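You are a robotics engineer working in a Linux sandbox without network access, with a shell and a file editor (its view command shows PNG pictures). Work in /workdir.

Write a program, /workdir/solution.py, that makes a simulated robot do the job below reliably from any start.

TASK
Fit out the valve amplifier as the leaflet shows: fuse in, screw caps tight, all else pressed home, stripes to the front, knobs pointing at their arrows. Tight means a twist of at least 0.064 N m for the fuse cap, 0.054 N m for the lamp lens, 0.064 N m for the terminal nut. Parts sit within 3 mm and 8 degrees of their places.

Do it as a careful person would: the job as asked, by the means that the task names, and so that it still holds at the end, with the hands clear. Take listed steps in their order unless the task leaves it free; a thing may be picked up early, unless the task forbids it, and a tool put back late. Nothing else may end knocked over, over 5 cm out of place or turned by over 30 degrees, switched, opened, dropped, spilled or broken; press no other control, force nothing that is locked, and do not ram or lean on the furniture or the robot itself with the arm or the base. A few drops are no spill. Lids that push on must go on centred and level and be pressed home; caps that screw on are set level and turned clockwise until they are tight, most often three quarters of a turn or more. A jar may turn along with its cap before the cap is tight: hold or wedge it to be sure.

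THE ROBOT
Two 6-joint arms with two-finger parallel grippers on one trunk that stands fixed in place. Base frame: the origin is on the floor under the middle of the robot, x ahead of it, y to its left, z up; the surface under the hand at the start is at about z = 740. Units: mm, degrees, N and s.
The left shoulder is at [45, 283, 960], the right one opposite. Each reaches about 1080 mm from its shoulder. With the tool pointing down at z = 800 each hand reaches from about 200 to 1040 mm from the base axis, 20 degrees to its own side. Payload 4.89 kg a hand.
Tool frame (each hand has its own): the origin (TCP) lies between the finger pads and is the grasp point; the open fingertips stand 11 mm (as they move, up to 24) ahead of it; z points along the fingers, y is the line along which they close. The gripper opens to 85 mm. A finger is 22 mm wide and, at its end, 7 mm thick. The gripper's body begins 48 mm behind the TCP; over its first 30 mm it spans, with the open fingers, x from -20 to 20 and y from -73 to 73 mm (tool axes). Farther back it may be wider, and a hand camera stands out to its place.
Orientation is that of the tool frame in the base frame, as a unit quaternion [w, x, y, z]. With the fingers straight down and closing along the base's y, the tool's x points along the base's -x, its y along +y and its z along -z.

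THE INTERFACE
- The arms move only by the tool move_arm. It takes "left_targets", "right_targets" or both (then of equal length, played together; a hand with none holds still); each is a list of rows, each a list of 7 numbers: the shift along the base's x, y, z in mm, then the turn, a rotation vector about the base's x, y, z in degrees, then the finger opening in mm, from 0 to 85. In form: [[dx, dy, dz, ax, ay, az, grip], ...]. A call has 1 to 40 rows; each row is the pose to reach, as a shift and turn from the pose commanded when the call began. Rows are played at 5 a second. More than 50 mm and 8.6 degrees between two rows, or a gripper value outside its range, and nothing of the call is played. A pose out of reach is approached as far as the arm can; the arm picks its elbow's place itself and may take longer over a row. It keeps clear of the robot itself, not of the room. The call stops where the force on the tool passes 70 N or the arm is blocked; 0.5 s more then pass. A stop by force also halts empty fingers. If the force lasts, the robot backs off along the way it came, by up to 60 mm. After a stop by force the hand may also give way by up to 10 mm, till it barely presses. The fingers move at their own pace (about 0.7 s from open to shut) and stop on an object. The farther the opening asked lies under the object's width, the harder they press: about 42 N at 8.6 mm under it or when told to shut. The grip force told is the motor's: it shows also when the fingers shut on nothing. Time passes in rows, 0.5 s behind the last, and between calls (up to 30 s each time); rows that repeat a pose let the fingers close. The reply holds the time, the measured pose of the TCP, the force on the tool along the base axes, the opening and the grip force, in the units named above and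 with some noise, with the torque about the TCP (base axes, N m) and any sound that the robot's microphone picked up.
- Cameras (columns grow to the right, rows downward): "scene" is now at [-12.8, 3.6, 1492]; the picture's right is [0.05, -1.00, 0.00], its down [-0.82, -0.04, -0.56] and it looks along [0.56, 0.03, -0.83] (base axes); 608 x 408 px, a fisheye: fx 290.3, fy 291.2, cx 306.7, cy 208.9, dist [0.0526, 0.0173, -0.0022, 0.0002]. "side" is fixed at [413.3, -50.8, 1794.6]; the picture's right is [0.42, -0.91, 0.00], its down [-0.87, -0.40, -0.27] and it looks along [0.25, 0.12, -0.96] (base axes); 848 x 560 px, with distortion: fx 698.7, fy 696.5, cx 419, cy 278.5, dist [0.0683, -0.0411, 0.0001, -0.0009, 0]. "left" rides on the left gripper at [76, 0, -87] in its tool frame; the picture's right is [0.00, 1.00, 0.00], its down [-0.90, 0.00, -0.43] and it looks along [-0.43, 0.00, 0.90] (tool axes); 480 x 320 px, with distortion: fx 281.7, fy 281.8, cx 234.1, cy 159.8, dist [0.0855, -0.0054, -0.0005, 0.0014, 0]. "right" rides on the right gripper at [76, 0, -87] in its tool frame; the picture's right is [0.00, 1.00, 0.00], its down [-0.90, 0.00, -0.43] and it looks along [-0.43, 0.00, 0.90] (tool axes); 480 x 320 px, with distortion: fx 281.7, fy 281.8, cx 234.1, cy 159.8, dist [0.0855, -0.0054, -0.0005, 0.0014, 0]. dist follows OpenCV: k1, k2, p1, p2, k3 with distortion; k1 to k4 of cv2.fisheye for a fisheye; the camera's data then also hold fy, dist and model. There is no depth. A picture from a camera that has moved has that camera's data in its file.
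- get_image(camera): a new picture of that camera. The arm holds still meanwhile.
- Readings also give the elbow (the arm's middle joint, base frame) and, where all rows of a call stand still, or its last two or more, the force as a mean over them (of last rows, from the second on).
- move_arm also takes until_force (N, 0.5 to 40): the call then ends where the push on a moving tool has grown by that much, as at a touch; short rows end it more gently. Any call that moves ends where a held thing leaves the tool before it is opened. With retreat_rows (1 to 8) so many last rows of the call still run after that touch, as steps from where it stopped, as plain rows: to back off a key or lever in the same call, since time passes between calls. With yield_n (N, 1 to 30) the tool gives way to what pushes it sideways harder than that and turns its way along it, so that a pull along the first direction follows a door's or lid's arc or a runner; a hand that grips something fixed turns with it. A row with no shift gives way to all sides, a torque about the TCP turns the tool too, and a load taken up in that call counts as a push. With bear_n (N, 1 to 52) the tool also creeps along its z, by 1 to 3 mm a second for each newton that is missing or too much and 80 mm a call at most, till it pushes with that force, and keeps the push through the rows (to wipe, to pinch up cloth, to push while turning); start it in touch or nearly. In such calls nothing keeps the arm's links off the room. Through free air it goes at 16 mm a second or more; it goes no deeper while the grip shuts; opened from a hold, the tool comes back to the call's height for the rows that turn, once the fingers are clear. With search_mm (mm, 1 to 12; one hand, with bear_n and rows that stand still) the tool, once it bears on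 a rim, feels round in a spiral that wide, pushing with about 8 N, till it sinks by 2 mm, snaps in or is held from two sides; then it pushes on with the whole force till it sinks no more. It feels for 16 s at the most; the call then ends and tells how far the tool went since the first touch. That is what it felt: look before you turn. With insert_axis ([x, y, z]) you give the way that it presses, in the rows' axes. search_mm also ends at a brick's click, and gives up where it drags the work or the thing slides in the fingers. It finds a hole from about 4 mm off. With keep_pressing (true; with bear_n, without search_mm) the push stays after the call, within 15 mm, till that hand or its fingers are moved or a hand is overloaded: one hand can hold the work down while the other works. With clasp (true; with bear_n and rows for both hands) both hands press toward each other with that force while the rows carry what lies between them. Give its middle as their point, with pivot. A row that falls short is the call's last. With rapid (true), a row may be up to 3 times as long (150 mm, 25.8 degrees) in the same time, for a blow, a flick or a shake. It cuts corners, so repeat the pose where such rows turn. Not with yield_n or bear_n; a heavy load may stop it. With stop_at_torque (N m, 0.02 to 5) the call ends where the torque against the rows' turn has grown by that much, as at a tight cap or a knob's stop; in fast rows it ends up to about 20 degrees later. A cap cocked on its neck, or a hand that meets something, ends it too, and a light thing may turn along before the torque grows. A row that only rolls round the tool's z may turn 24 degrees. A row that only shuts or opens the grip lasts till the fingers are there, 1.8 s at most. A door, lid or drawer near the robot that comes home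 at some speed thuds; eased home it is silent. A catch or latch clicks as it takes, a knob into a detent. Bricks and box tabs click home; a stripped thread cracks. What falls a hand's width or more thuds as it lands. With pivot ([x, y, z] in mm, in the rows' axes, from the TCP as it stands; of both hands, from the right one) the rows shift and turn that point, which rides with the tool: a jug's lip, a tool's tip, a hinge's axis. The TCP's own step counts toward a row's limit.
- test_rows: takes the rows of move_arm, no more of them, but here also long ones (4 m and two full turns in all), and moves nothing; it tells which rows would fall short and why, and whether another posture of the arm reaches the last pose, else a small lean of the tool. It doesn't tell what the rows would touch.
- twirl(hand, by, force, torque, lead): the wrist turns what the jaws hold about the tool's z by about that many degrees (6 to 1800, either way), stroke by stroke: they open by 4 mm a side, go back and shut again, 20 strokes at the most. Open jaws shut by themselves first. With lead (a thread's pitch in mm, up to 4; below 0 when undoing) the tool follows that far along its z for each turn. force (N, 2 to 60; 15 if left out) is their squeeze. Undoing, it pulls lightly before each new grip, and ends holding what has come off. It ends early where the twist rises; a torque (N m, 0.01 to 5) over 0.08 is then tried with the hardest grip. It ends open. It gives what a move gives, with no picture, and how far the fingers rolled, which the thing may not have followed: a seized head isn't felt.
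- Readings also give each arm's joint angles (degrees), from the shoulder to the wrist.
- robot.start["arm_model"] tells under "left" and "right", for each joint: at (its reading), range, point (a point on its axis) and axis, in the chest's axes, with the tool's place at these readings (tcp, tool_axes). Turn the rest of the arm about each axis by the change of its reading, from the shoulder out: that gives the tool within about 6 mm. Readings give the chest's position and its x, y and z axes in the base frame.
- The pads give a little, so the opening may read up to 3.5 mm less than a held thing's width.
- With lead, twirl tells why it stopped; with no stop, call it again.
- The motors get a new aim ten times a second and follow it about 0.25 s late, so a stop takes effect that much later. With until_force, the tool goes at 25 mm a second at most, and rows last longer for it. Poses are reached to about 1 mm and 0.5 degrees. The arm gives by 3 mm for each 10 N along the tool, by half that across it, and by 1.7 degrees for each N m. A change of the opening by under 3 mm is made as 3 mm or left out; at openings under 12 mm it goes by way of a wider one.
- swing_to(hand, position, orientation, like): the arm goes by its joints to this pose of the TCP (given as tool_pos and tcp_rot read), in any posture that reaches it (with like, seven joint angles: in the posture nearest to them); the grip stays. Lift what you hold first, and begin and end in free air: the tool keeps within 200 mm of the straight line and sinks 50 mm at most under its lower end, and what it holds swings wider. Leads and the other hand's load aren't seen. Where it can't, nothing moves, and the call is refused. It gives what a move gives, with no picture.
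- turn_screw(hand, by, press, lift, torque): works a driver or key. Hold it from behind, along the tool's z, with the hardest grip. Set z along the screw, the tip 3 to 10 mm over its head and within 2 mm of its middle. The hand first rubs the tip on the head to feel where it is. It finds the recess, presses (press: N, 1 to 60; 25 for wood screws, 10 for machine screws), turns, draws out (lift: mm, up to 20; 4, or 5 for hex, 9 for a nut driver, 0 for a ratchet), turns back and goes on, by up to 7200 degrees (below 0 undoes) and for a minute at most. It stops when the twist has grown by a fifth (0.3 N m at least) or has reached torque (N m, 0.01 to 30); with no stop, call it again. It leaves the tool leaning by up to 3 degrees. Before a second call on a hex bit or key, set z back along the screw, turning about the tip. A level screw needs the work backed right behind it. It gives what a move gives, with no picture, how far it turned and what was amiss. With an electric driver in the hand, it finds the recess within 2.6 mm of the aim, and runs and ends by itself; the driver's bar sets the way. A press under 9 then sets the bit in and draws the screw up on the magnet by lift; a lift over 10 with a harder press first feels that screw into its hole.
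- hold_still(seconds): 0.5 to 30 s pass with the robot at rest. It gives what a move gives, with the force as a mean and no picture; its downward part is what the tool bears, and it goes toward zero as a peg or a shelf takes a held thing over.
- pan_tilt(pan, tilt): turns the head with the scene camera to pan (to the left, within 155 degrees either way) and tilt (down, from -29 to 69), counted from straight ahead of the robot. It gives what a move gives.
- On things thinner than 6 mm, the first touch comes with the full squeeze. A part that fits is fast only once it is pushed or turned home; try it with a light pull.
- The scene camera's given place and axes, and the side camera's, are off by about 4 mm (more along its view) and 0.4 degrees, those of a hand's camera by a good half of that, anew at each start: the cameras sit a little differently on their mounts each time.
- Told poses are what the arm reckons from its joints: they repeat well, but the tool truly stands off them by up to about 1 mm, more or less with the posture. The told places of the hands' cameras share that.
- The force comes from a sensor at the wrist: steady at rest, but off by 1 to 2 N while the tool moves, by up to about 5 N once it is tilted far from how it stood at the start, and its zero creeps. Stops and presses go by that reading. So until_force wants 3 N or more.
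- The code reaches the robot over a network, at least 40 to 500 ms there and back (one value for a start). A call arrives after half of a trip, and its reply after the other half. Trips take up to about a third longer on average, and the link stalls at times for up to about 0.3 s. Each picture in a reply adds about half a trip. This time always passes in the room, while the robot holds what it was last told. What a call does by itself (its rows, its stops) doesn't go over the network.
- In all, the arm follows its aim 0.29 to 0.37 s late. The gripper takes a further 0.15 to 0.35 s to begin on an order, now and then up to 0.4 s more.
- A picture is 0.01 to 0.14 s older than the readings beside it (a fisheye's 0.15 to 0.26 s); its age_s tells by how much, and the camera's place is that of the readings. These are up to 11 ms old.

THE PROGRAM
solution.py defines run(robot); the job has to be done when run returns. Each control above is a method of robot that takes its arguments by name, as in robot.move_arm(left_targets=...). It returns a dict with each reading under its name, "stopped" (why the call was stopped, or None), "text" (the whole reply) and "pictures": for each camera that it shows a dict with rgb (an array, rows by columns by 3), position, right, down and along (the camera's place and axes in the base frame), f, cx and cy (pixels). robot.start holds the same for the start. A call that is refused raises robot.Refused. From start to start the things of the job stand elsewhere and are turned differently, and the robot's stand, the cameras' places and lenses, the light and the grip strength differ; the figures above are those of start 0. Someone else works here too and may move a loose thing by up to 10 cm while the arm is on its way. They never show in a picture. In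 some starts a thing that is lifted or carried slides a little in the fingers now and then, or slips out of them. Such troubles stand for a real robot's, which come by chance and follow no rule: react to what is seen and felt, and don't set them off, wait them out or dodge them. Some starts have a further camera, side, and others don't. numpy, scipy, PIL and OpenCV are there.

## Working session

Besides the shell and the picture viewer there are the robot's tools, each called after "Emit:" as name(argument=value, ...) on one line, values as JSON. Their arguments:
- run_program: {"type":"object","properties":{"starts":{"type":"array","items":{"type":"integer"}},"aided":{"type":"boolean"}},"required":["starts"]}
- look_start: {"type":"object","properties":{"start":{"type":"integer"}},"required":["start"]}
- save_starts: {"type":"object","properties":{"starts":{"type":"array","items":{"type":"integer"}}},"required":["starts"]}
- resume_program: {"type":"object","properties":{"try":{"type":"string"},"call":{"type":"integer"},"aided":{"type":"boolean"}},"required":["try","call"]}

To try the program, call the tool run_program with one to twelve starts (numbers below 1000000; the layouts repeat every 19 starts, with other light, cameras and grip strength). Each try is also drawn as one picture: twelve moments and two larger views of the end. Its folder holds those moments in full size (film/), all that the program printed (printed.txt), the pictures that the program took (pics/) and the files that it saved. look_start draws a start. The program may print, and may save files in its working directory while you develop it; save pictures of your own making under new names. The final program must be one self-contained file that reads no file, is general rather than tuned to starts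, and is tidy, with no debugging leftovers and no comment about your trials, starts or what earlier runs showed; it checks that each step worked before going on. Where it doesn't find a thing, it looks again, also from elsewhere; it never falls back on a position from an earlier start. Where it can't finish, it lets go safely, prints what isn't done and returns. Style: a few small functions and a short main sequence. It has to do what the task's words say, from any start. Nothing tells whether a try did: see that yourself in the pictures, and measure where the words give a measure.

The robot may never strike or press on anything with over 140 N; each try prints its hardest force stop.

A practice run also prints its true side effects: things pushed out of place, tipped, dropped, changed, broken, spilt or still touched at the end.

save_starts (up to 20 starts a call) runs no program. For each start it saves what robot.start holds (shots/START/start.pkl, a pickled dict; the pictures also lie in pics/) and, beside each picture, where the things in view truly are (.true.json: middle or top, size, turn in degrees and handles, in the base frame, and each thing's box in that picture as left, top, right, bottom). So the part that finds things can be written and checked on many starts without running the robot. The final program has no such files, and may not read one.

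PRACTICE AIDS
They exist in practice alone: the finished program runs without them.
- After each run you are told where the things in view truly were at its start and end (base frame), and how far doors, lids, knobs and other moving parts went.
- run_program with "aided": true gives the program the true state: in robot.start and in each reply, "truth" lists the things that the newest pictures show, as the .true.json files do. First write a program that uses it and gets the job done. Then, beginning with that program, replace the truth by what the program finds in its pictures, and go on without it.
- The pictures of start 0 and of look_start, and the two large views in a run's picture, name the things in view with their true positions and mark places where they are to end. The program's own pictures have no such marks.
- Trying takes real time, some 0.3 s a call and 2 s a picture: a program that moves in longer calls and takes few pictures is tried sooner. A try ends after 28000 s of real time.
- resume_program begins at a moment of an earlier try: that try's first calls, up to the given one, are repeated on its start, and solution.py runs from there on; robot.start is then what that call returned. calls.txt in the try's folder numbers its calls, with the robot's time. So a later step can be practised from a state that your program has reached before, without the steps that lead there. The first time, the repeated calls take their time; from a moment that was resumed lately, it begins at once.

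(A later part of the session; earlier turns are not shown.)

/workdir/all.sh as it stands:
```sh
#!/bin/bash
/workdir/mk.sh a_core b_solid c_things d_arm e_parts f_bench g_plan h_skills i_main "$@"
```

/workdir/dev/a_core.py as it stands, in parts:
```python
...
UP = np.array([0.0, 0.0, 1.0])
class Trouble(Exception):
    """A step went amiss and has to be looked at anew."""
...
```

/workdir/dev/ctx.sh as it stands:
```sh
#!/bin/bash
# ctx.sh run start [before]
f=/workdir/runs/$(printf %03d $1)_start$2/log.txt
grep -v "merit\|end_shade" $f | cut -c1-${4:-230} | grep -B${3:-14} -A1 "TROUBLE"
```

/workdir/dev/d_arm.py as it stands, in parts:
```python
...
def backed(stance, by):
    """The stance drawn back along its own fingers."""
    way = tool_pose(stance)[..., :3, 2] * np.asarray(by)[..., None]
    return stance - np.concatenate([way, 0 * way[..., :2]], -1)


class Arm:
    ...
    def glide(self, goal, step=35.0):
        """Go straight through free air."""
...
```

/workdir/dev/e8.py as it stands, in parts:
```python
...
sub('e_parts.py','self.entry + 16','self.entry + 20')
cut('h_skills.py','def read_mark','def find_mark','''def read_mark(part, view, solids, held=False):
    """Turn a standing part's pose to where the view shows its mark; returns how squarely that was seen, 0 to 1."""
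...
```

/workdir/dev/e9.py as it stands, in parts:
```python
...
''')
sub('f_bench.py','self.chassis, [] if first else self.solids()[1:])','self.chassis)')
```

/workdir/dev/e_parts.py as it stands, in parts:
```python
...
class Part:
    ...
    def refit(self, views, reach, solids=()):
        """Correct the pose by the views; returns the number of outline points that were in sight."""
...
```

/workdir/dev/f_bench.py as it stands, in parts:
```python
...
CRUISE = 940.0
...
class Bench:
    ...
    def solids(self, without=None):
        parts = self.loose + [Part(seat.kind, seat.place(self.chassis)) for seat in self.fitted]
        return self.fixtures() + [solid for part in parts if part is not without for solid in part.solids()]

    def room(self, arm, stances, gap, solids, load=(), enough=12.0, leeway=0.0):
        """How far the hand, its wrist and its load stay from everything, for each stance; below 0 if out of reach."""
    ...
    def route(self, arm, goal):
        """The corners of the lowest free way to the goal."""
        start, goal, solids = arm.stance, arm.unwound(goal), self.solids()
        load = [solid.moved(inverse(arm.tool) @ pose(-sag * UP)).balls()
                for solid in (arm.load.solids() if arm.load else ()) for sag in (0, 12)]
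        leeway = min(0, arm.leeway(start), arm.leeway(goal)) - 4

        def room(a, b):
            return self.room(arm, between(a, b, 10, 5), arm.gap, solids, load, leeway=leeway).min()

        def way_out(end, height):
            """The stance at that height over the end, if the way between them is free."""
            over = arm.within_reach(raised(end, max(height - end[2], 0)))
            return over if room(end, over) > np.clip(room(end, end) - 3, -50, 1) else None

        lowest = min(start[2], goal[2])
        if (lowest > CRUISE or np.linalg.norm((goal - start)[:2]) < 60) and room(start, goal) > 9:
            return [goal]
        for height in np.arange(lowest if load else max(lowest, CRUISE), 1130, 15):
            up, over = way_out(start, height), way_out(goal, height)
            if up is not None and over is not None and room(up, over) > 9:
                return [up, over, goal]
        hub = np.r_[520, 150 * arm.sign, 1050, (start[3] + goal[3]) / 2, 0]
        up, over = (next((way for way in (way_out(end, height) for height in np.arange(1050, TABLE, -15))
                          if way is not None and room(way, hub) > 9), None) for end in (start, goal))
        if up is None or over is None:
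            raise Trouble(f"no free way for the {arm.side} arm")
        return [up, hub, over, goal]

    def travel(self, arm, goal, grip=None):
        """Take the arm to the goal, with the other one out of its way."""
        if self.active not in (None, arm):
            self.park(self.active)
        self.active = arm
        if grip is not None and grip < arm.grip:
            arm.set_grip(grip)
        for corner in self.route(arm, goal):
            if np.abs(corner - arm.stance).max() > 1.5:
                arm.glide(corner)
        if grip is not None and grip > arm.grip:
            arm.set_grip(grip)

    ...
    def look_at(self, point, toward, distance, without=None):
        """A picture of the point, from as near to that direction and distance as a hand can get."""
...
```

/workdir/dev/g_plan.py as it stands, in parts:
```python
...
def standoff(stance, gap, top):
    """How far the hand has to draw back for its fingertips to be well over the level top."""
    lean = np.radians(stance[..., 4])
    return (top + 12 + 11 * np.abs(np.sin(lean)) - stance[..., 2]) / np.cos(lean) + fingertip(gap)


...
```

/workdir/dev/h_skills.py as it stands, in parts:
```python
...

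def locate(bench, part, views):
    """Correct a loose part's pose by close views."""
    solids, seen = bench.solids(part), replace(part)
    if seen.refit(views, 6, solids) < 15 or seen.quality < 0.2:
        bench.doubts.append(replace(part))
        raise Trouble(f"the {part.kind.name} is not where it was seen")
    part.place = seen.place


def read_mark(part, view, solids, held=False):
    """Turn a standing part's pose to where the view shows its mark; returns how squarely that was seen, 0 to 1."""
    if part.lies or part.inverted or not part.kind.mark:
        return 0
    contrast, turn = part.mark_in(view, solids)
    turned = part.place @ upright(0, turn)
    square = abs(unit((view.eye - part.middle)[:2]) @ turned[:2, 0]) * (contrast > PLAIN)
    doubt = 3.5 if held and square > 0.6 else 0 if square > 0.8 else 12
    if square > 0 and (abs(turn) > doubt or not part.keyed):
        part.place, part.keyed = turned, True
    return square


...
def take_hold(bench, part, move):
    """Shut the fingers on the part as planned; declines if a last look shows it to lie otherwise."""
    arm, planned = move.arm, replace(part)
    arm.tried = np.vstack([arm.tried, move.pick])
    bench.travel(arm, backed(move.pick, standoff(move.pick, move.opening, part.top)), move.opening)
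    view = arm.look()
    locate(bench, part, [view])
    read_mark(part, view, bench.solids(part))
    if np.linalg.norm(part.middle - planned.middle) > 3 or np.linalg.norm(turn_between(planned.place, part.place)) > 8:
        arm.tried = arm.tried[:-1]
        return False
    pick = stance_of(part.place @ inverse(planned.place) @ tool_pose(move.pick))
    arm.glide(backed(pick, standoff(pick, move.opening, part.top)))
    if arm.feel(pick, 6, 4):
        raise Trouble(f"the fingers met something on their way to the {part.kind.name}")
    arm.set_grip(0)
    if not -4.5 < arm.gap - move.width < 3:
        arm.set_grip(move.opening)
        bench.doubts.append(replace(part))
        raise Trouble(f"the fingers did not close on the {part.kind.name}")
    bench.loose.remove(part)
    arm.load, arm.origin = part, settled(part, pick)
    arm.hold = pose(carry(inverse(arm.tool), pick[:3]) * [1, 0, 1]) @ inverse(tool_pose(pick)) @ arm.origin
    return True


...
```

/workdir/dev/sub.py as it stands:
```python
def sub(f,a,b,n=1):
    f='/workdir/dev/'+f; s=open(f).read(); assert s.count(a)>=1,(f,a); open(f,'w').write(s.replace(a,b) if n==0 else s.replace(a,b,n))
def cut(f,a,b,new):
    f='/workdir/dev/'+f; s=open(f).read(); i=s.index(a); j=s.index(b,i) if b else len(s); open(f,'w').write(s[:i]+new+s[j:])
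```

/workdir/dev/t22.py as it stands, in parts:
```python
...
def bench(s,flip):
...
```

Emit:
run_program(starts=[114,115,116,117,118,119,120,121,122,123,124,125], aided=true)

```text
start 114: the program ran to its end; ended at 2123 s after 869 calls; force stops 0; side effects: none; picture: runs/030_start114/film.png
truly, at the start (base frame, mm): amplifier chassis middle [644.0, 51.0, 793.0], turned -106.0 degrees; cartridge fuse middle [595.0, 334.0, 760.0], turned 90.0 degrees; output valve middle [805.0, 266.0, 807.0], turned 90.0 degrees; output valve middle [805.0, 334.0, 807.0], turned 90.0 degrees; rectifier valve middle [735.0, 266.0, 796.0], turned 90.0 degrees; driver valve middle [595.0, 266.0, 780.0], turned 90.0 degrees; driver valve middle [665.0, 266.0, 780.0], turned 90.0 degrees; filter capacitor middle [807.0, 73.0, 754.0], turned 50.0 degrees; filter capacitor middle [506.0, 273.0, 754.0], turned 125.0 degrees; screening can middle [923.0, -148.0, 755.0], turned 147.0 degrees; screening can middle [606.0, -193.0, 755.0], turned -46.0 degrees; pointer knob middle [803.0, -140.0, 748.0], turned 160.0 degrees; pointer knob middle [691.0, -284.0, 748.0], turned -111.0 degrees; pointer knob middle [804.0, -208.0, 748.0], turned -62.0 degrees; fuse cap middle [751.0, -163.0, 753.0], turned -111.0 degrees; lamp lens middle [831.0, -46.0, 749.0], turned 180.0 degrees
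truly, at the end (base frame, mm): amplifier chassis middle [644.0, 51.0, 793.0], turned -106.0 degrees; cartridge fuse middle [620.0, 191.0, 808.0], turned 59.0 degrees; output valve middle [617.0, -33.0, 837.0], turned 74.0 degrees; output valve middle [666.0, 136.0, 837.0], turned 74.0 degrees; rectifier valve middle [700.0, 34.0, 826.0], turned 74.0 degrees; driver valve middle [649.0, 80.0, 810.0], turned 74.0 degrees; driver valve middle [633.0, 24.0, 810.0], turned 74.0 degrees; filter capacitor middle [686.0, -11.0, 812.0], turned 74.0 degrees; filter capacitor middle [713.0, 81.0, 812.0], turned 74.0 degrees; screening can middle [633.0, 24.0, 819.0], turned 146.0 degrees; screening can middle [649.0, 80.0, 819.0], turned 134.0 degrees; pointer knob middle [584.0, 68.0, 801.0], turned -106.0 degrees; pointer knob middle [596.0, 109.0, 801.0], turned -107.0 degrees; pointer knob middle [572.0, 28.0, 801.0], turned -106.0 degrees; fuse cap middle [620.0, 191.0, 815.0], turned 160.0 degrees; lamp lens middle [608.0, 152.0, 803.0], turned -133.0 degrees
The amplifier is fitted out.

start 115: the program ran to its end; ended at 2296 s after 926 calls; force stops 0; side effects: none; picture: runs/030_start115/film.png
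truly, at the start (base frame, mm): amplifier chassis middle [640.0, 45.0, 793.0], turned -90.0 degrees; cartridge fuse middle [495.0, 334.0, 760.0], turned 90.0 degrees; output valve middle [705.0, 266.0, 807.0], turned 90.0 degrees; output valve middle [705.0, 334.0, 807.0], turned 90.0 degrees; rectifier valve middle [635.0, 266.0, 796.0], turned 90.0 degrees; driver valve middle [495.0, 266.0, 780.0], turned 90.0 degrees; driver valve middle [565.0, 266.0, 780.0], turned 90.0 degrees; filter capacitor middle [819.0, 307.0, 754.0], turned 13.0 degrees; filter capacitor middle [498.0, 192.0, 754.0], turned 126.0 degrees; screening can middle [431.0, -351.0, 755.0], turned 48.0 degrees; screening can middle [480.0, -144.0, 755.0], turned -162.0 degrees; pointer knob middle [720.0, -193.0, 748.0], turned 161.0 degrees; pointer knob middle [538.0, -236.0, 748.0], turned 64.0 degrees; pointer knob middle [473.0, -61.0, 748.0], turned -59.0 degrees; fuse cap middle [687.0, -149.0, 749.0], turned -180.0 degrees; lamp lens middle [457.0, 87.0, 749.0], turned -166.0 degrees
truly, at the end (base frame, mm): amplifier chassis middle [640.0, 45.0, 793.0], turned -90.0 degrees; cartridge fuse middle [578.0, 174.0, 808.0], turned -30.0 degrees; output valve middle [637.0, -43.0, 837.0], turned 90.0 degrees; output valve middle [638.0, 133.0, 837.0], turned 90.0 degrees; rectifier valve middle [698.0, 45.0, 826.0], turned 90.0 degrees; driver valve middle [637.0, 74.0, 810.0], turned 0.0 degrees; driver valve middle [637.0, 16.0, 810.0], turned -180.0 degrees; filter capacitor middle [698.0, -3.0, 812.0], turned 90.0 degrees; filter capacitor middle [698.0, 93.0, 812.0], turned 90.0 degrees; screening can middle [637.0, 74.0, 819.0], turned 117.0 degrees; screening can middle [637.0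, 16.0, 819.0], turned 14.0 degrees; pointer knob middle [578.0, 3.0, 801.0], turned -89.0 degrees; pointer knob middle [578.0, 45.0, 801.0], turned -93.0 degrees; pointer knob middle [578.0, 87.0, 801.0], turned -90.0 degrees; fuse cap middle [578.0, 173.0, 815.0], turned -83.0 degrees; lamp lens middle [578.0, 132.0, 803.0], turned -44.0 degrees
Looking again: the black nut is not where it was seen.
The amplifier is fitted out.

start 116: the program ran to its end; ended at 2341 s after 968 calls; force stops 0; side effects: none; picture: runs/030_start116/film.png
truly, at the start (base frame, mm): amplifier chassis middle [690.0, -105.0, 793.0], turned -90.0 degrees; cartridge fuse middle [545.0, 184.0, 760.0], turned 90.0 degrees; output valve middle [755.0, 116.0, 807.0], turned 90.0 degrees; output valve middle [755.0, 184.0, 807.0], turned 90.0 degrees; rectifier valve middle [685.0, 116.0, 796.0], turned 90.0 degrees; driver valve middle [545.0, 116.0, 780.0], turned 90.0 degrees; driver valve middle [615.0, 116.0, 780.0], turned 90.0 degrees; filter capacitor middle [924.0, 172.0, 754.0], turned 172.0 degrees; filter capacitor middle [517.0, 37.0, 754.0], turned -111.0 degrees; screening can middle [810.0, -188.0, 755.0], turned -127.0 degrees; screening can middle [529.0, -293.0, 755.0], turned -131.0 degrees; pointer knob middle [672.0, -302.0, 748.0], turned 53.0 degrees; pointer knob middle [685.0, -354.0, 748.0], turned -122.0 degrees; pointer knob middle [608.0, -314.0, 748.0], turned -92.0 degrees; fuse cap middle [640.0, -421.0, 753.0], turned -61.0 degrees; lamp lens middle [527.0, -61.0, 749.0], turned -36.0 degrees
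truly, at the end (base frame, mm): amplifier chassis middle [690.0, -105.0, 793.0], turned -90.0 degrees; cartridge fuse middle [628.0, 23.0, 808.0], turned 15.0 degrees; output valve middle [687.0, -193.0, 837.0], turned 90.0 degrees; output valve middle [687.0, -17.0, 837.0], turned 90.0 degrees; rectifier valve middle [748.0, -105.0, 826.0], turned 90.0 degrees; driver valve middle [687.0, -76.0, 810.0], turned 90.0 degrees; driver valve middle [687.0, -134.0, 810.0], turned 180.0 degrees; filter capacitor middle [748.0, -153.0, 812.0], turned 90.0 degrees; filter capacitor middle [748.0, -57.0, 812.0], turned 90.0 degrees; screening can middle [687.0, -134.0, 819.0], turned -49.0 degrees; screening can middle [687.0, -76.0, 819.0], turned -45.0 degrees; pointer knob middle [628.0, -105.0, 801.0], turned -91.0 degrees; pointer knob middle [628.0, -147.0, 801.0], turned -89.0 degrees; pointer knob middle [628.0, -63.0, 801.0], turned -89.0 degrees; fuse cap middle [628.0, 23.0, 815.0], turned 2.0 degrees; lamp lens middle [628.0, -18.0, 803.0], turned 25.0 degrees
Looking again: the screening can is not where it was seen.
The amplifier is fitted out.

start 117: the program ran to its end; ended at 2136 s after 839 calls; force stops 0; side effects: none; picture: runs/030_start117/film.png
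truly, at the start (base frame, mm): amplifier chassis middle [640.0, 95.0, 793.0], turned -90.0 degrees; cartridge fuse middle [462.0, 373.0, 760.0], turned 91.0 degrees; output valve middle [673.0, 308.0, 807.0], turned 91.0 degrees; output valve middle [672.0, 376.0, 807.0], turned 91.0 degrees; rectifier valve middle [603.0, 307.0, 796.0], turned 91.0 degrees; driver valve middle [463.0, 305.0, 780.0], turned 91.0 degrees; driver valve middle [533.0, 306.0, 780.0], turned 91.0 degrees; filter capacitor middle [494.0, 216.0, 754.0], turned -177.0 degrees; filter capacitor middle [827.0, 356.0, 754.0], turned -41.0 degrees; screening can middle [415.0, -157.0, 755.0], turned -67.0 degrees; screening can middle [518.0, -256.0, 755.0], turned 153.0 degrees; pointer knob middle [664.0, -114.0, 748.0], turned -102.0 degrees; pointer knob middle [766.0, -187.0, 748.0], turned -118.0 degrees; pointer knob middle [681.0, -159.0, 748.0], turned -71.0 degrees; fuse cap middle [608.0, -113.0, 749.0], turned -124.0 degrees; lamp lens middle [494.0, -67.0, 749.0], turned -86.0 degrees
truly, at the end (base frame, mm): amplifier chassis middle [640.0, 95.0, 793.0], turned -90.0 degrees; cartridge fuse middle [577.0, 223.0, 808.0], turned 75.0 degrees; output valve middle [637.0, 7.0, 837.0], turned 90.0 degrees; output valve middle [637.0, 183.0, 837.0], turned 90.0 degrees; rectifier valve middle [698.0, 95.0, 826.0], turned 90.0 degrees; driver valve middle [637.0, 124.0, 810.0], turned 90.0 degrees; driver valve middle [637.0, 66.0, 810.0], turned -180.0 degrees; filter capacitor middle [698.0, 143.0, 812.0], turned 90.0 degrees; filter capacitor middle [698.0, 47.0, 812.0], turned 90.0 degrees; screening can middle [637.0, 124.0, 819.0], turned 167.0 degrees; screening can middle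 [637.0, 66.0, 819.0], turned 121.0 degrees; pointer knob middle [578.0, 137.0, 801.0], turned -90.0 degrees; pointer knob middle [578.0, 53.0, 801.0], turned -89.0 degrees; pointer knob middle [578.0, 95.0, 801.0], turned -89.0 degrees; fuse cap middle [578.0, 223.0, 815.0], turned 32.0 degrees; lamp lens middle [578.0, 182.0, 803.0], turned -83.0 degrees
The amplifier is fitted out.

start 118: the program ran to its end; ended at 2442 s after 795 calls; force stops 0; side effects: none; picture: runs/030_start118/film.png
truly, at the start (base frame, mm): amplifier chassis middle [640.0, 95.0, 793.0], turned -90.0 degrees; cartridge fuse middle [496.0, 373.0, 760.0], turned 87.0 degrees; output valve middle [703.0, 295.0, 807.0], turned 87.0 degrees; output valve middle [706.0, 363.0, 807.0], turned 87.0 degrees; rectifier valve middle [633.0, 298.0, 796.0], turned 87.0 degrees; driver valve middle [493.0, 305.0, 780.0], turned 87.0 degrees; driver valve middle [563.0, 301.0, 780.0], turned 87.0 degrees; filter capacitor middle [413.0, 366.0, 754.0], turned 163.0 degrees; filter capacitor middle [473.0, 75.0, 754.0], turned -73.0 degrees; screening can middle [508.0, -114.0, 755.0], turned -87.0 degrees; screening can middle [443.0, -88.0, 755.0], turned -104.0 degrees; pointer knob middle [636.0, -97.0, 748.0], turned 56.0 degrees; pointer knob middle [696.0, -179.0, 748.0], turned -102.0 degrees; pointer knob middle [590.0, -136.0, 748.0], turned -106.0 degrees; fuse cap middle [499.0, -178.0, 753.0], turned -104.0 degrees; lamp lens middle [687.0, -137.0, 749.0], turned -94.0 degrees
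truly, at the end (base frame, mm): amplifier chassis middle [640.0, 95.0, 793.0], turned -90.0 degrees; cartridge fuse middle [577.0, 223.0, 808.0], turned 165.0 degrees; output valve middle [637.0, 183.0, 837.0], turned 90.0 degrees; output valve middle [637.0, 7.0, 837.0], turned 90.0 degrees; rectifier valve middle [698.0, 95.0, 826.0], turned 90.0 degrees; driver valve middle [637.0, 124.0, 810.0], turned 0.0 degrees; driver valve middle [637.0, 66.0, 810.0], turned 0.0 degrees; filter capacitor middle [698.0, 143.0, 812.0], turned 90.0 degrees; filter capacitor middle [698.0, 47.0, 812.0], turned 90.0 degrees; screening can middle [637.0, 66.0, 819.0], turned -59.0 degrees; screening can middle [637.0, 124.0, 819.0], turned -85.0 degrees; pointer knob middle [578.0, 95.0, 801.0], turned -89.0 degrees; pointer knob middle [578.0, 53.0, 801.0], turned -91.0 degrees; pointer knob middle [578.0, 137.0, 801.0], turned -91.0 degrees; fuse cap middle [578.0, 223.0, 815.0], turned 50.0 degrees; lamp lens middle [578.0, 182.0, 803.0], turned 45.0 degrees
The amplifier is fitted out.

start 119: the program ran to its end; ended at 2246 s after 802 calls; force stops 0; side effects: none; picture: runs/030_start119/film.png
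truly, at the start (base frame, mm): amplifier chassis middle [690.0, 95.0, 793.0], turned -90.0 degrees; cartridge fuse middle [584.0, 384.0, 760.0], turned 90.0 degrees; output valve middle [794.0, 316.0, 807.0], turned 90.0 degrees; output valve middle [794.0, 384.0, 807.0], turned 90.0 degrees; rectifier valve middle [724.0, 316.0, 796.0], turned 90.0 degrees; driver valve middle [584.0, 316.0, 780.0], turned 90.0 degrees; driver valve middle [654.0, 316.0, 780.0], turned 90.0 degrees; filter capacitor middle [478.0, 327.0, 754.0], turned 27.0 degrees; filter capacitor middle [479.0, 191.0, 754.0], turned 43.0 degrees; screening can middle [629.0, -265.0, 755.0], turned 71.0 degrees; screening can middle [761.0, -130.0, 755.0], turned 87.0 degrees; pointer knob middle [699.0, -85.0, 748.0], turned -92.0 degrees; pointer knob middle [706.0, -152.0, 748.0], turned -92.0 degrees; pointer knob middle [664.0, -156.0, 748.0], turned -91.0 degrees; fuse cap middle [557.0, -191.0, 753.0], turned -99.0 degrees; lamp lens middle [616.0, -124.0, 749.0], turned -53.0 degrees
truly, at the end (base frame, mm): amplifier chassis middle [690.0, 95.0, 793.0], turned -90.0 degrees; cartridge fuse middle [628.0, 223.0, 808.0], turned -46.0 degrees; output valve middle [688.0, 6.0, 837.0], turned 90.0 degrees; output valve middle [687.0, 183.0, 837.0], turned 90.0 degrees; rectifier valve middle [748.0, 95.0, 826.0], turned 90.0 degrees; driver valve middle [687.0, 124.0, 810.0], turned 0.0 degrees; driver valve middle [687.0, 66.0, 810.0], turned 0.0 degrees; filter capacitor middle [748.0, 143.0, 812.0], turned 90.0 degrees; filter capacitor middle [748.0, 47.0, 812.0], turned 90.0 degrees; screening can middle [687.0, 124.0, 819.0], turned 180.0 degrees; screening can middle [687.0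, 66.0, 819.0], turned -29.0 degrees; pointer knob middle [628.0, 95.0, 801.0], turned -91.0 degrees; pointer knob middle [628.0, 53.0, 801.0], turned -92.0 degrees; pointer knob middle [628.0, 137.0, 801.0], turned -89.0 degrees; fuse cap middle [628.0, 223.0, 815.0], turned 160.0 degrees; lamp lens middle [628.0, 182.0, 803.0], turned -111.0 degrees
The amplifier is fitted out.

start 120: the program ran to its end; ended at 2273 s after 959 calls; force stops 0; side effects: none; picture: runs/030_start120/film.png
truly, at the start (base frame, mm): amplifier chassis middle [765.0, -103.0, 793.0], turned -172.0 degrees; cartridge fuse middle [631.0, 180.0, 760.0], turned 90.0 degrees; output valve middle [842.0, 114.0, 807.0], turned 90.0 degrees; output valve middle [841.0, 182.0, 807.0], turned 90.0 degrees; rectifier valve middle [772.0, 113.0, 796.0], turned 90.0 degrees; driver valve middle [632.0, 112.0, 780.0], turned 90.0 degrees; driver valve middle [702.0, 113.0, 780.0], turned 90.0 degrees; filter capacitor middle [974.0, 192.0, 754.0], turned 94.0 degrees; filter capacitor middle [562.0, -31.0, 754.0], turned 36.0 degrees; screening can middle [588.0, -263.0, 755.0], turned -39.0 degrees; screening can middle [854.0, -328.0, 755.0], turned 77.0 degrees; pointer knob middle [692.0, -247.0, 748.0], turned -61.0 degrees; pointer knob middle [927.0, -352.0, 748.0], turned -67.0 degrees; pointer knob middle [788.0, -354.0, 748.0], turned -60.0 degrees; fuse cap middle [747.0, -448.0, 749.0], turned 84.0 degrees; lamp lens middle [576.0, -348.0, 749.0], turned 44.0 degrees
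truly, at the end (base frame, mm): amplifier chassis middle [765.0, -103.0, 793.0], turned -172.0 degrees; cartridge fuse middle [883.0, -23.0, 808.0], turned 83.0 degrees; output valve middle [677.0, -111.0, 837.0], turned 8.0 degrees; output valve middle [852.0, -87.0, 837.0], turned 8.0 degrees; rectifier valve middle [773.0, -160.0, 826.0], turned 8.0 degrees; driver valve middle [793.0, -96.0, 810.0], turned 8.0 degrees; driver valve middle [736.0, -104.0, 810.0], turned 8.0 degrees; filter capacitor middle [726.0, -167.0, 812.0], turned 8.0 degrees; filter capacitor middle [821.0, -153.0, 812.0], turned 8.0 degrees; screening can middle [793.0, -96.0, 819.0], turned -83.0 degrees; screening can middle [736.0, -104.0, 819.0], turned -177.0 degrees; pointer knob middle [798.0, -35.0, 801.0], turned -172.0 degrees; pointer knob middle [715.0, -47.0, 801.0], turned -171.0 degrees; pointer knob middle [756.0, -41.0, 801.0], turned -173.0 degrees; fuse cap middle [883.0, -23.0, 815.0], turned 158.0 degrees; lamp lens middle [843.0, -29.0, 803.0], turned 99.0 degrees
Looking again: the fuse cap is not where it was seen.
The amplifier is fitted out.

start 121: the program ran to its end; ended at 2513 s after 943 calls; force stops 0; side effects: none; picture: runs/030_start121/film.png
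truly, at the start (base frame, mm): amplifier chassis middle [690.0, 95.0, 793.0], turned -90.0 degrees; cartridge fuse middle [565.0, 368.0, 760.0], turned 88.0 degrees; output valve middle [772.0, 291.0, 807.0], turned 88.0 degrees; output valve middle [775.0, 359.0, 807.0], turned 88.0 degrees; rectifier valve middle [702.0, 294.0, 796.0], turned 88.0 degrees; driver valve middle [563.0, 300.0, 780.0], turned 88.0 degrees; driver valve middle [632.0, 297.0, 780.0], turned 88.0 degrees; filter capacitor middle [478.0, 357.0, 754.0], turned 129.0 degrees; filter capacitor middle [485.0, 44.0, 754.0], turned -180.0 degrees; screening can middle [783.0, -158.0, 755.0], turned -13.0 degrees; screening can middle [545.0, -290.0, 755.0], turned 139.0 degrees; pointer knob middle [705.0, -124.0, 748.0], turned -110.0 degrees; pointer knob middle [560.0, -138.0, 748.0], turned 105.0 degrees; pointer knob middle [556.0, -11.0, 748.0], turned -102.0 degrees; fuse cap middle [545.0, -189.0, 753.0], turned -74.0 degrees; lamp lens middle [547.0, 32.0, 749.0], turned -38.0 degrees
truly, at the end (base frame, mm): amplifier chassis middle [690.0, 95.0, 793.0], turned -90.0 degrees; output valve middle [687.0, 183.0, 837.0], turned 90.0 degrees; output valve middle [687.0, 7.0, 837.0], turned 90.0 degrees; rectifier valve middle [749.0, 95.0, 826.0], turned 90.0 degrees; driver valve middle [687.0, 124.0, 810.0], turned 180.0 degrees; driver valve middle [687.0, 66.0, 810.0], turned 180.0 degrees; filter capacitor middle [748.0, 143.0, 812.0], turned 90.0 degrees; filter capacitor middle [748.0, 47.0, 812.0], turned 90.0 degrees; screening can middle [687.0, 66.0, 819.0], turned -1.0 degrees; screening can middle [687.0, 124.0, 819.0], turned -119.0 degrees; pointer knob middle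 [628.0, 53.0, 801.0], turned -89.0 degrees; pointer knob middle [628.0, 95.0, 801.0], turned -92.0 degrees; pointer knob middle [628.0, 137.0, 801.0], turned -91.0 degrees; fuse cap middle [628.0, 223.0, 815.0], turned -145.0 degrees; lamp lens middle [628.0, 182.0, 803.0], turned 56.0 degrees; terminal nut middle [628.0, 8.0, 803.0], turned -132.0 degrees
Looking again: the knob is not where it was seen.
Looking again: the capacitor left the fingers.
The amplifier is fitted out.

start 122: the program ran to its end; ended at 2336 s after 934 calls; force stops 0; side effects: none; picture: runs/030_start122/film.png
truly, at the start (base frame, mm): amplifier chassis middle [645.0, 0.0, 793.0], turned -159.0 degrees; cartridge fuse middle [545.0, 284.0, 760.0], turned 90.0 degrees; output valve middle [755.0, 216.0, 807.0], turned 90.0 degrees; output valve middle [755.0, 284.0, 807.0], turned 90.0 degrees; rectifier valve middle [685.0, 216.0, 796.0], turned 90.0 degrees; driver valve middle [545.0, 216.0, 780.0], turned 90.0 degrees; driver valve middle [615.0, 216.0, 780.0], turned 90.0 degrees; filter capacitor middle [549.0, 165.0, 754.0], turned -100.0 degrees; filter capacitor middle [624.0, 170.0, 753.0], turned -90.0 degrees; screening can middle [530.0, -252.0, 755.0], turned 18.0 degrees; screening can middle [788.0, -246.0, 755.0], turned -117.0 degrees; pointer knob middle [780.0, -172.0, 748.0], turned 147.0 degrees; pointer knob middle [733.0, -170.0, 748.0], turned -93.0 degrees; pointer knob middle [714.0, -255.0, 748.0], turned -97.0 degrees; fuse cap middle [591.0, -212.0, 753.0], turned -103.0 degrees; lamp lens middle [551.0, -193.0, 749.0], turned -21.0 degrees
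truly, at the end (base frame, mm): amplifier chassis middle [645.0, 0.0, 793.0], turned -159.0 degrees; cartridge fuse middle [743.0, 103.0, 808.0], turned 126.0 degrees; output valve middle [562.0, -29.0, 837.0], turned 21.0 degrees; output valve middle [727.0, 34.0, 837.0], turned 21.0 degrees; rectifier valve middle [666.0, -54.0, 826.0], turned 21.0 degrees; driver valve middle [671.0, 13.0, 810.0], turned 111.0 degrees; driver valve middle [617.0, -7.0, 810.0], turned 21.0 degrees; filter capacitor middle [711.0, -37.0, 812.0], turned 21.0 degrees; filter capacitor middle [621.0, -71.0, 812.0], turned 21.0 degrees; screening can middle [671.0, 13.0, 819.0], turned -85.0 degrees; screening can middle [617.0, -7.0, 819.0], turned -98.0 degrees; pointer knob middle [584.0, 43.0, 801.0], turned -159.0 degrees; pointer knob middle [623.0, 58.0, 801.0], turned -157.0 degrees; pointer knob middle [662.0, 73.0, 801.0], turned -158.0 degrees; fuse cap middle [743.0, 104.0, 815.0], turned -94.0 degrees; lamp lens middle [704.0, 89.0, 803.0], turned -179.0 degrees
Looking again: the fuse cap is not where it was seen.
The amplifier is fitted out.

start 123: the program ran to its end; ended at 2410 s after 839 calls; force stops 0; side effects: none; picture: runs/030_start123/film.png
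truly, at the start (base frame, mm): amplifier chassis middle [562.0, 34.0, 793.0], turned -157.0 degrees; cartridge fuse middle [485.0, 318.0, 760.0], turned 89.0 degrees; output valve middle [694.0, 247.0, 807.0], turned 89.0 degrees; output valve middle [695.0, 315.0, 807.0], turned 89.0 degrees; rectifier valve middle [624.0, 248.0, 796.0], turned 89.0 degrees; driver valve middle [484.0, 250.0, 780.0], turned 89.0 degrees; driver valve middle [554.0, 249.0, 780.0], turned 89.0 degrees; filter capacitor middle [437.0, 214.0, 753.0], turned -128.0 degrees; filter capacitor middle [767.0, 308.0, 754.0], turned 0.0 degrees; screening can middle [716.0, -233.0, 755.0], turned -175.0 degrees; screening can middle [524.0, -320.0, 755.0], turned 129.0 degrees; pointer knob middle [640.0, -178.0, 748.0], turned 21.0 degrees; pointer knob middle [633.0, -237.0, 748.0], turned -88.0 degrees; pointer knob middle [528.0, -194.0, 748.0], turned 130.0 degrees; fuse cap middle [535.0, -140.0, 753.0], turned -85.0 degrees; lamp lens middle [763.0, -57.0, 749.0], turned -158.0 degrees
truly, at the end (base frame, mm): amplifier chassis middle [562.0, 34.0, 793.0], turned -157.0 degrees; cartridge fuse middle [656.0, 140.0, 808.0], turned -112.0 degrees; output valve middle [642.0, 71.0, 837.0], turned 23.0 degrees; output valve middle [480.0, 2.0, 837.0], turned 23.0 degrees; rectifier valve middle [585.0, -19.0, 826.0], turned 23.0 degrees; driver valve middle [588.0, 48.0, 810.0], turned -67.0 degrees; driver valve middle [534.0, 26.0, 810.0], turned 23.0 degrees; filter capacitor middle [629.0, -1.0, 812.0], turned 23.0 degrees; filter capacitor middle [540.0, -38.0, 812.0], turned 23.0 degrees; screening can middle [534.0, 26.0, 819.0], turned 169.0 degrees; screening can middle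 [587.0, 48.0, 819.0], turned -113.0 degrees; pointer knob middle [499.0, 75.0, 801.0], turned -156.0 degrees; pointer knob middle [538.0, 91.0, 801.0], turned -158.0 degrees; pointer knob middle [577.0, 108.0, 801.0], turned -157.0 degrees; fuse cap middle [656.0, 141.0, 815.0], turned 15.0 degrees; lamp lens middle [618.0, 125.0, 803.0], turned -72.0 degrees
The amplifier is fitted out.

start 124: the program ran to its end; ended at 686 s after 402 calls; force stops 0; side effects: none; picture: runs/030_start124/film.png
truly, at the start (base frame, mm): amplifier chassis middle [640.0, -55.0, 793.0], turned -90.0 degrees; cartridge fuse middle [495.0, 234.0, 760.0], turned 90.0 degrees; output valve middle [705.0, 166.0, 807.0], turned 90.0 degrees; output valve middle [705.0, 234.0, 807.0], turned 90.0 degrees; rectifier valve middle [635.0, 166.0, 796.0], turned 90.0 degrees; driver valve middle [495.0, 166.0, 780.0], turned 90.0 degrees; driver valve middle [565.0, 166.0, 780.0], turned 90.0 degrees; filter capacitor middle [459.0, -7.0, 754.0], turned -151.0 degrees; filter capacitor middle [490.0, 71.0, 754.0], turned -44.0 degrees; screening can middle [457.0, -132.0, 755.0], turned -174.0 degrees; screening can middle [495.0, -249.0, 755.0], turned -139.0 degrees; pointer knob middle [713.0, -278.0, 748.0], turned -84.0 degrees; pointer knob middle [667.0, -287.0, 748.0], turned -93.0 degrees; pointer knob middle [556.0, -255.0, 748.0], turned -88.0 degrees; fuse cap middle [498.0, -374.0, 749.0], turned 80.0 degrees; lamp lens middle [766.0, -165.0, 749.0], turned -67.0 degrees
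truly, at the end (base frame, mm): amplifier chassis middle [640.0, -55.0, 793.0], turned -90.0 degrees; cartridge fuse middle [578.0, 73.0, 808.0], turned 74.0 degrees; output valve middle [705.0, 166.0, 807.0], turned 90.0 degrees; output valve middle [705.0, 234.0, 807.0], turned 90.0 degrees; rectifier valve middle [635.0, 166.0, 796.0], turned 90.0 degrees; driver valve middle [495.0, 166.0, 780.0], turned 90.0 degrees; driver valve middle [565.0, 166.0, 780.0], turned 90.0 degrees; filter capacitor middle [459.0, -7.0, 754.0], turned -151.0 degrees; filter capacitor middle [490.0, 71.0, 754.0], turned -44.0 degrees; screening can middle [457.0, -132.0, 755.0], turned -174.0 degrees; screening can middle [495.0, -249.0, 755.0], turned -139.0 degrees; pointer knob middle [713.0, -278.0, 748.0], turned -84.0 degrees; pointer knob middle [667.0, -287.0, 748.0], turned -93.0 degrees; pointer knob middle [556.0, -255.0, 748.0], turned -88.0 degrees; fuse cap middle [578.0, 73.0, 815.0], turned -57.0 degrees; lamp lens middle [766.0, -165.0, 749.0], turned -67.0 degrees
Looking again: the lamp lens is not where it was seen.
Looking again: the lamp lens is not where it was seen.
Looking again: the lamp lens is not where it was seen.
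Looking again: no lamp lens is to be seen.
dev stop

start 125: the program ran to its end; ended at 2005 s after 818 calls; force stops 0; side effects: none; picture: runs/030_start125/film.png
truly, at the start (base frame, mm): amplifier chassis middle [708.0, -57.0, 793.0], turned -92.0 degrees; cartridge fuse middle [545.0, 234.0, 760.0], turned 90.0 degrees; output valve middle [755.0, 166.0, 807.0], turned 90.0 degrees; output valve middle [755.0, 234.0, 807.0], turned 90.0 degrees; rectifier valve middle [685.0, 166.0, 796.0], turned 90.0 degrees; driver valve middle [545.0, 166.0, 780.0], turned 90.0 degrees; driver valve middle [615.0, 166.0, 780.0], turned 90.0 degrees; filter capacitor middle [504.0, 27.0, 754.0], turned 126.0 degrees; filter capacitor middle [462.0, 164.0, 754.0], turned -169.0 degrees; screening can middle [544.0, -190.0, 755.0], turned 58.0 degrees; screening can middle [779.0, -301.0, 755.0], turned 140.0 degrees; pointer knob middle [707.0, -279.0, 748.0], turned -73.0 degrees; pointer knob middle [577.0, -322.0, 748.0], turned -129.0 degrees; pointer knob middle [690.0, -329.0, 748.0], turned -83.0 degrees; fuse cap middle [632.0, -314.0, 753.0], turned -104.0 degrees; lamp lens middle [506.0, -49.0, 749.0], turned -107.0 degrees
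truly, at the end (base frame, mm): amplifier chassis middle [708.0, -57.0, 793.0], turned -92.0 degrees; cartridge fuse middle [651.0, 73.0, 808.0], turned 103.0 degrees; output valve middle [702.0, -145.0, 837.0], turned 88.0 degrees; output valve middle [709.0, 31.0, 837.0], turned 88.0 degrees; rectifier valve middle [766.0, -59.0, 826.0], turned 88.0 degrees; driver valve middle [706.0, -28.0, 810.0], turned 88.0 degrees; driver valve middle [704.0, -86.0, 810.0], turned 88.0 degrees; filter capacitor middle [764.0, -107.0, 812.0], turned 88.0 degrees; filter capacitor middle [768.0, -11.0, 812.0], turned 88.0 degrees; screening can middle [706.0, -28.0, 819.0], turned -167.0 degrees; screening can middle [704.0, -86.0, 819.0], turned -104.0 degrees; pointer knob middle [644.0, -97.0, 801.0], turned -93.0 degrees; pointer knob middle [648.0, -13.0, 801.0], turned -91.0 degrees; pointer knob middle [646.0, -55.0, 801.0], turned -92.0 degrees; fuse cap middle [651.0, 73.0, 815.0], turned -27.0 degrees; lamp lens middle [649.0, 32.0, 803.0], turned -91.0 degrees
The amplifier is fitted out.
```

```bash
cd /workdir; grep -v "twirl" runs/030_start124/log.txt | cut -c1-260 | tail -60; for s in 115 116 120 121 122; do echo == $s; ./ctx.sh 30 $s 4 200 2>/dev/null || dev/ctx.sh 30 $s 4 200; done | grep -v "last reply"
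```

```text
 202    305    search r [578.8, 72.7, 838.6] [1.7, 0.7, 1.4]  it sank and bears again, or is held from two sides [[-0.2, -0.1, 0.0]]
 221    421   press 
 224    427    sink -> 1.4 F4 [578.2  73.7 851.6 120.    0.1] [0.0, -0.1, 1.5]
 225    428   is_home -> True fuse cap [578.2  73.3 813.6] S180 q0.32 | err [  0.2   0.3 -43.4] dyaw 150 tilt 0
 225    428  fill =========== 2 lamp lens real 343 cpu 33
 225    428   take_hold right [ 768.  -165.9  767.1   15.     0. ] w18 o32 c17.1 to [578.1  32.3 792.8]
 230    437    refit -> lamp lens [ 768.  -165.9  748.8] S0 q0.00 n0
 230    437  TROUBLE the lamp lens is not where it was seen ['run', 'fill_all', 'fill', 'advance', 'take_hold', 'locate']
 230    437  last reply: taken
 230    437  let_go 
 231    439  survey 
 287    512   merit -> lamp lens [ 767.5 -165.   748.8] False 0.08
 287    512   merit -> black nut [ 456.8 -363.8  748. ] False 0.29
 287    512   merit -> red nut [ 762.7 -226.7  748. ] False 0.26
 287    512   merit -> knob [ 714.3 -278.8  748. ] False 0.21
 287    512   merit -> knob [ 668.  -287.6  748. ] False 0.19
 287    512   merit -> knob [ 557.1 -254.9  748. ] False 0.21
 287    512   merit -> capacitor [494.   74.4 753.4] True 0.13
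 287    512   merit -> capacitor [461.3 -11.8 753.4] True 0.15
 287    512   merit -> screening can [ 457.9 -131.7  755. ] True 0.16
 287    512   merit -> screening can [ 489.8 -242.3  755. ] True 0.14
 287    512  survey -> chassis [640.3 -55.4] -89.7 rack [599.6 200.3] 0.1 cloud 58337 black nut 457,-364 0.59*0.50; red nut 763,-227 0.66*0.40; knob 714,-279 0.51*0.42; knob 557,-255 0.48*0.45; knob 668,-288 0.50*0.39; can 458,-132L 0.47*0.34; capacitor 461,-1
 287    512  fill =========== 2 lamp lens real 399 cpu 44
 287    512   take_hold right [ 768.3 -165.2  767.5  345.    -2. ] w18 o32 c19.6 to [577.9  31.3 794. ]
 291    528    refit -> lamp lens [ 767.5 -165.   748.8] S0 q0.00 | err [ 1.5  0.  -0.2] dyaw -23 tilt 0 n0
 291    528  TROUBLE the lamp lens is not where it was seen ['run', 'fill_all', 'fill', 'advance', 'take_hold', 'locate']
 291    528  last reply: taken
 291    528  let_go 
 292    530  survey 
 345    599   merit -> black nut [ 456.5 -363.1  748. ] False 0.27
 345    599   merit -> red nut [ 762.9 -226.6  748. ] False 0.24
 345    599   merit -> knob [ 667.7 -287.5  748. ] False 0.19
 345    599   merit -> knob [ 714.3 -278.7  748. ] False 0.21
 345    599   merit -> knob [ 557.5 -254.8  748. ] False 0.22
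 345    599   merit -> capacitor [494.3  74.2 753.4] True 0.14
 345    599   merit -> capacitor [461.6 -11.8 753.4] True 0.16
 345    599   merit -> screening can [ 457.9 -131.9  755. ] True 0.17
 345    599   merit -> screening can [ 489.7 -242.2  755. ] True 0.13
 345    599  survey -> chassis [640.6 -55.5] -89.9 rack [599.7 200.3] 0.2 cloud 58337 black nut 456,-363 0.56*0.49; red nut 763,-227 0.64*0.37; knob 557,-255 0.48*0.45; knob 714,-279 0.50*0.41; knob 668,-288 0.51*0.37; can 458,-132L 0.47*0.37; capacitor 462,-1
 345    599  fill =========== 2 lamp lens real 454 cpu 55
 345    599   take_hold right [ 769.3 -166.   767.5   15.    -2. ] w18 o32 c25.6 to [578.5  31.3 794. ]
 349    616    refit -> lamp lens [ 768.5 -166.2  748.8] S0 q0.00 | err [ 2.5 -1.2 -0.2] dyaw -23 tilt 0 n0
 349    616  TROUBLE the lamp lens is not where it was seen ['run', 'fill_all', 'fill', 'advance', 'take_hold', 'locate']
 349    616  last reply: taken
 349    616  let_go 
 350    618  survey 
 402    686   merit -> black nut [ 456.6 -363.5  748. ] False 0.28
 402    686   merit -> red nut [ 762.4 -226.7  748. ] False 0.26
 402    686   merit -> knob [ 667.6 -287.3  748. ] False 0.21
 402    686   merit -> knob [ 714.1 -278.7  748. ] False 0.21
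 402    686   merit -> knob [ 557.3 -255.   748. ] False 0.21
 402    686   merit -> capacitor [461.5 -11.6 753.4] True 0.16
 402    686   merit -> capacitor [494.7  74.  753.4] True 0.13
 402    686   merit -> screening can [ 457.9 -131.7  755. ] True 0.16
 402    686   merit -> screening can [ 489.7 -242.3  755. ] True 0.13
 402    686  survey -> chassis [640.6 -55.6] -89.9 rack [599.6 200.5] 0.2 cloud 58337 black nut 457,-363 0.57*0.49; red nut 762,-227 0.67*0.39; knob 557,-255 0.49*0.43; knob 714,-279 0.50*0.42; knob 668,-287 0.53*0.39; can 458,-132L 0.47*0.35; capacitor 462,-1
 402    686  fill =========== 2 lamp lens real 509 cpu 66
 402    686  TROUBLE no lamp lens is to be seen ['run', 'fill_all', 'fill']
 402    686  last reply: taken
 402    686  END real 509 cpu 66
== 115
 292    647   is_home -> True lamp lens [578.9 132.2 802.7] S180 q0.60 | err [ -0.1  -0.8 -28.3] dyaw 136 tilt 0
 292    647  fill =========== 3 black nut real 482 cpu 51
 292    647   take_hold right [ 436.5 -225.7  768.2    0.     0. ] w15 o29 c10.6 to [578.5 -82.8 795. ]
 297    656    refit -> black nut [ 433.3 -225.7  748. ] S0 q0.19 n61
 297    656  TROUBLE the black nut is not where it was seen ['run', 'fill_all', 'fill', 'advance', 'take_hold', 'locate']
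== 116
 721   1882   set_down [ 593.9 -377.2  785.    63.5   55. ]
 725   1890    sink -> 5.9 F4 [ 594.4 -376.5  784.9   63.3   55.1] [0.9, -0.2, 2.1]
 727   1893   take_hold right [ 600.5 -364.3  793.4  318.5    0. ] w30 o44 c6.1 to [686.9 -75.6 789.9]
 732   1903    refit -> screening can [ 599.8 -365.   769. ] S63 q0.16 | err [-51.2  25.    0. ] dyaw 92 tilt 0 n62
 732   1903  TROUBLE the screening can is not where it was seen ['run', 'fill_all', 'fill', 'advance', 'take_hold', 'locate']
== 120
 165    240    pattern -> -0.32
 165    240   find_bottom -> fuse cap [ 741.8 -441.5  749.1] L85 q0.52 | err [  3.8 -61.5   0.1] yaw -165 tilt 88
 165    240   take_hold right [ 743.5 -420.3  767.3  265.4   45. ] w18 o32 c12.3 to [ 705. -395.  740.]
 168    245    refit -> fuse cap [ 744.  -443.3  749.1] L81 q0.14 | err [  6.  -63.3   0.1] yaw -165 tilt 88 n60
 168    245  TROUBLE the fuse cap is not where it was seen ['run', 'fill_all', 'fill', 'advance', 'take_hold', 'locate']
== 121
 414   1390   is_home -> True knob [627.7 137.7 801.6] S-0 q0.60 | err [-0.3  0.7  0.6] dyaw 1 tilt 0
 414   1390  fill =========== 6 knob real 955 cpu 40
 414   1390   find_mark 
 418   1397    refit -> knob [ 563.4 -138.3  748. ] S0 q0.15 | err [-70.6   3.7  -1. ] dyaw 161 tilt 0 n58
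 418   1397  TROUBLE the knob is not where it was seen ['run', 'fill_all', 'fill', 'find_mark', 'locate']
--
 611   1785    refit -> capacitor [485.9  44.4 753.4] L-90 q0.64 | err [ 0.9  0.4 -0.6] yaw -180 tilt 90 n89
 615   1794   set_down [628.9 376.6 804.  -59.7  35. ]
 616   1796    heard thud
 616   1796    STOP stopped in row 3 (left hand): the held thing left the tool; the commanded pose is now the measured one
 616   1796  TROUBLE the capacitor left the fingers ['run', 'fill_all', 'fill', 'advance', 'set_down', 'travel', 'glide', 'play', 'play', 'follow']
== 122
 154    216   is_home -> True fuse [742.3 103.6 807.9] S-144 q0.00 | err [ -0.7   0.6 -40.1] dyaw -0 tilt 0
 154    216  fill =========== 1 fuse cap real 192 cpu 27
 154    216   take_hold left [ 590.7 -211.5  774.1    0.     0. ] w18 o32 c8.3 to [742.3 103.4 801.7]
 159    225    refit -> fuse cap [ 589.1 -212.5  752.8] S0 q0.17 | err [-13.9  86.5  -0.2] dyaw 13 tilt 0 n66
 159    225  TROUBLE the fuse cap is not where it was seen ['run', 'fill_all', 'fill', 'advance', 'take_hold', 'locate']
```

```bash
cd /workdir/dev; python vw.py 30:124 230 291 349 size=0 sc=1.3 cols=3
```

```text
(no output)
```

View /workdir/pics/a.png

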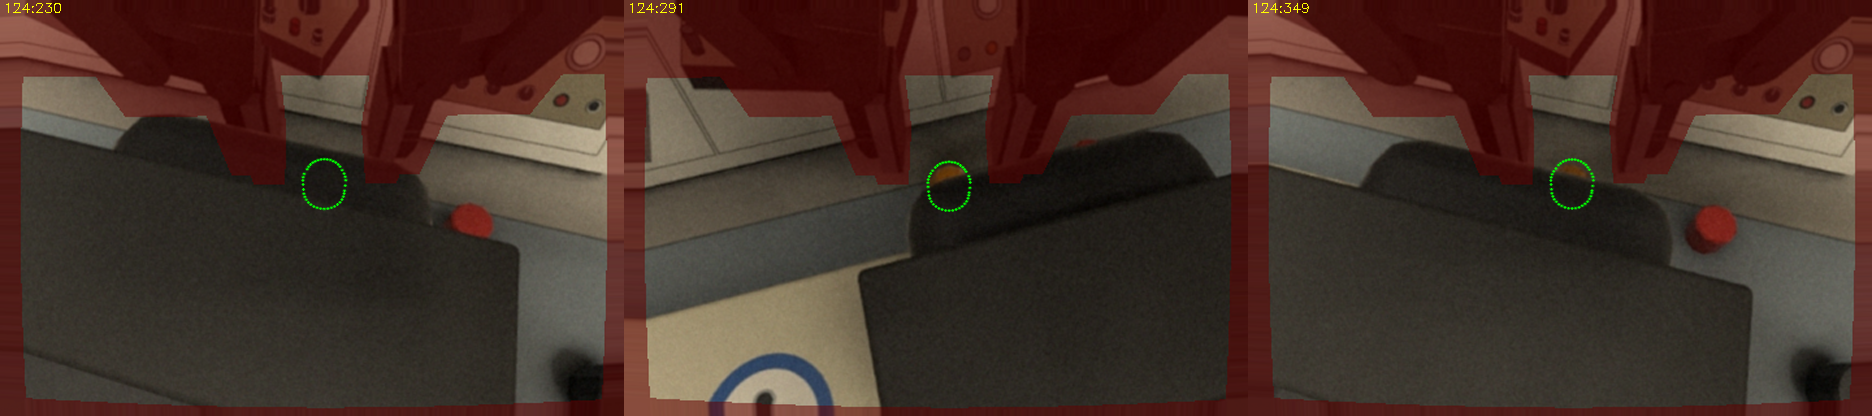

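```bash
cd /workdir/dev; cat > e10.py <<'E'
from sub import sub,cut
cut('h_skills.py','def locate','def read_mark','''def locate(bench, part, views):
    """Correct a loose part's pose by close views, or else by one more from above."""
    def shows(views):
        seen.place = part.place
        return seen.refit(views, 6, bench.solids(part)) >= 15 and seen.quality > 0.2

    seen = replace(part)
    if not shows(views) and not shows([bench.look_at(part.middle, UP, 150, part)]):
        bench.doubts.append(replace(part))
        raise Trouble(f"the {part.kind.name} is not where it was seen")
    part.place = seen.place


''')
sub('h_skills.py','    arm.glide(backed(pick, standoff(pick, move.opening, part.top)))\n','    bench.travel(arm, backed(pick, standoff(pick, move.opening, part.top)), move.opening)\n')
sub('f_bench.py','''        if (lowest > CRUISE or np.linalg.norm((goal - start)[:2]) < 60) and room(start, goal) > 9:
''','''        if np.abs(goal - start).max() < 10 or (lowest > CRUISE or np.hypot(*(goal - start)[:2]) < 60) and room(start, goal) > 9:
''')
sub('f_bench.py','if np.abs(corner - arm.stance).max() > 1.5:','if np.abs(corner - arm.stance).max() > 0.9:')
E
python e10.py; cd ..; ./all.sh z_dev; grep -h "SLID" runs/030*/log.txt; cd dev; python vw.py 30:115 297 over=1 size=0 sc=1.5 cols=3; grep -n "survey ->" ../runs/030_start115/log.txt | cut -c1-300
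```

```text
34: 137    169  survey -> chassis [640.8  45.1] -90.1 rack [600.4 300.4] -0.0 cloud 58953 red nut 581,-277 0.87*0.68; black nut 436,-226 0.68*0.70; knob 538,-236 0.66*0.71; lamp lens 457,87 0.78*0.60; knob 720,-193 0.63*0.67; knob 473,-60 0.64*0.64; can 431,-351L 0.56*0.54; can 481,-144L 0.51*0.52; 
124: 351    726  survey -> chassis [640.1  45.1] -90.0 rack [600.4 300.3] 0.0 cloud 58953 red nut 581,-277 0.86*0.70; knob 538,-236 0.66*0.74; black nut 421,-283 0.69*0.70; knob 473,-61 0.65*0.66; knob 720,-193 0.63*0.67; can 481,-144L 0.51*0.55; can 432,-350L 0.56*0.50; capacitor 494,189L 0.47*0.50
```

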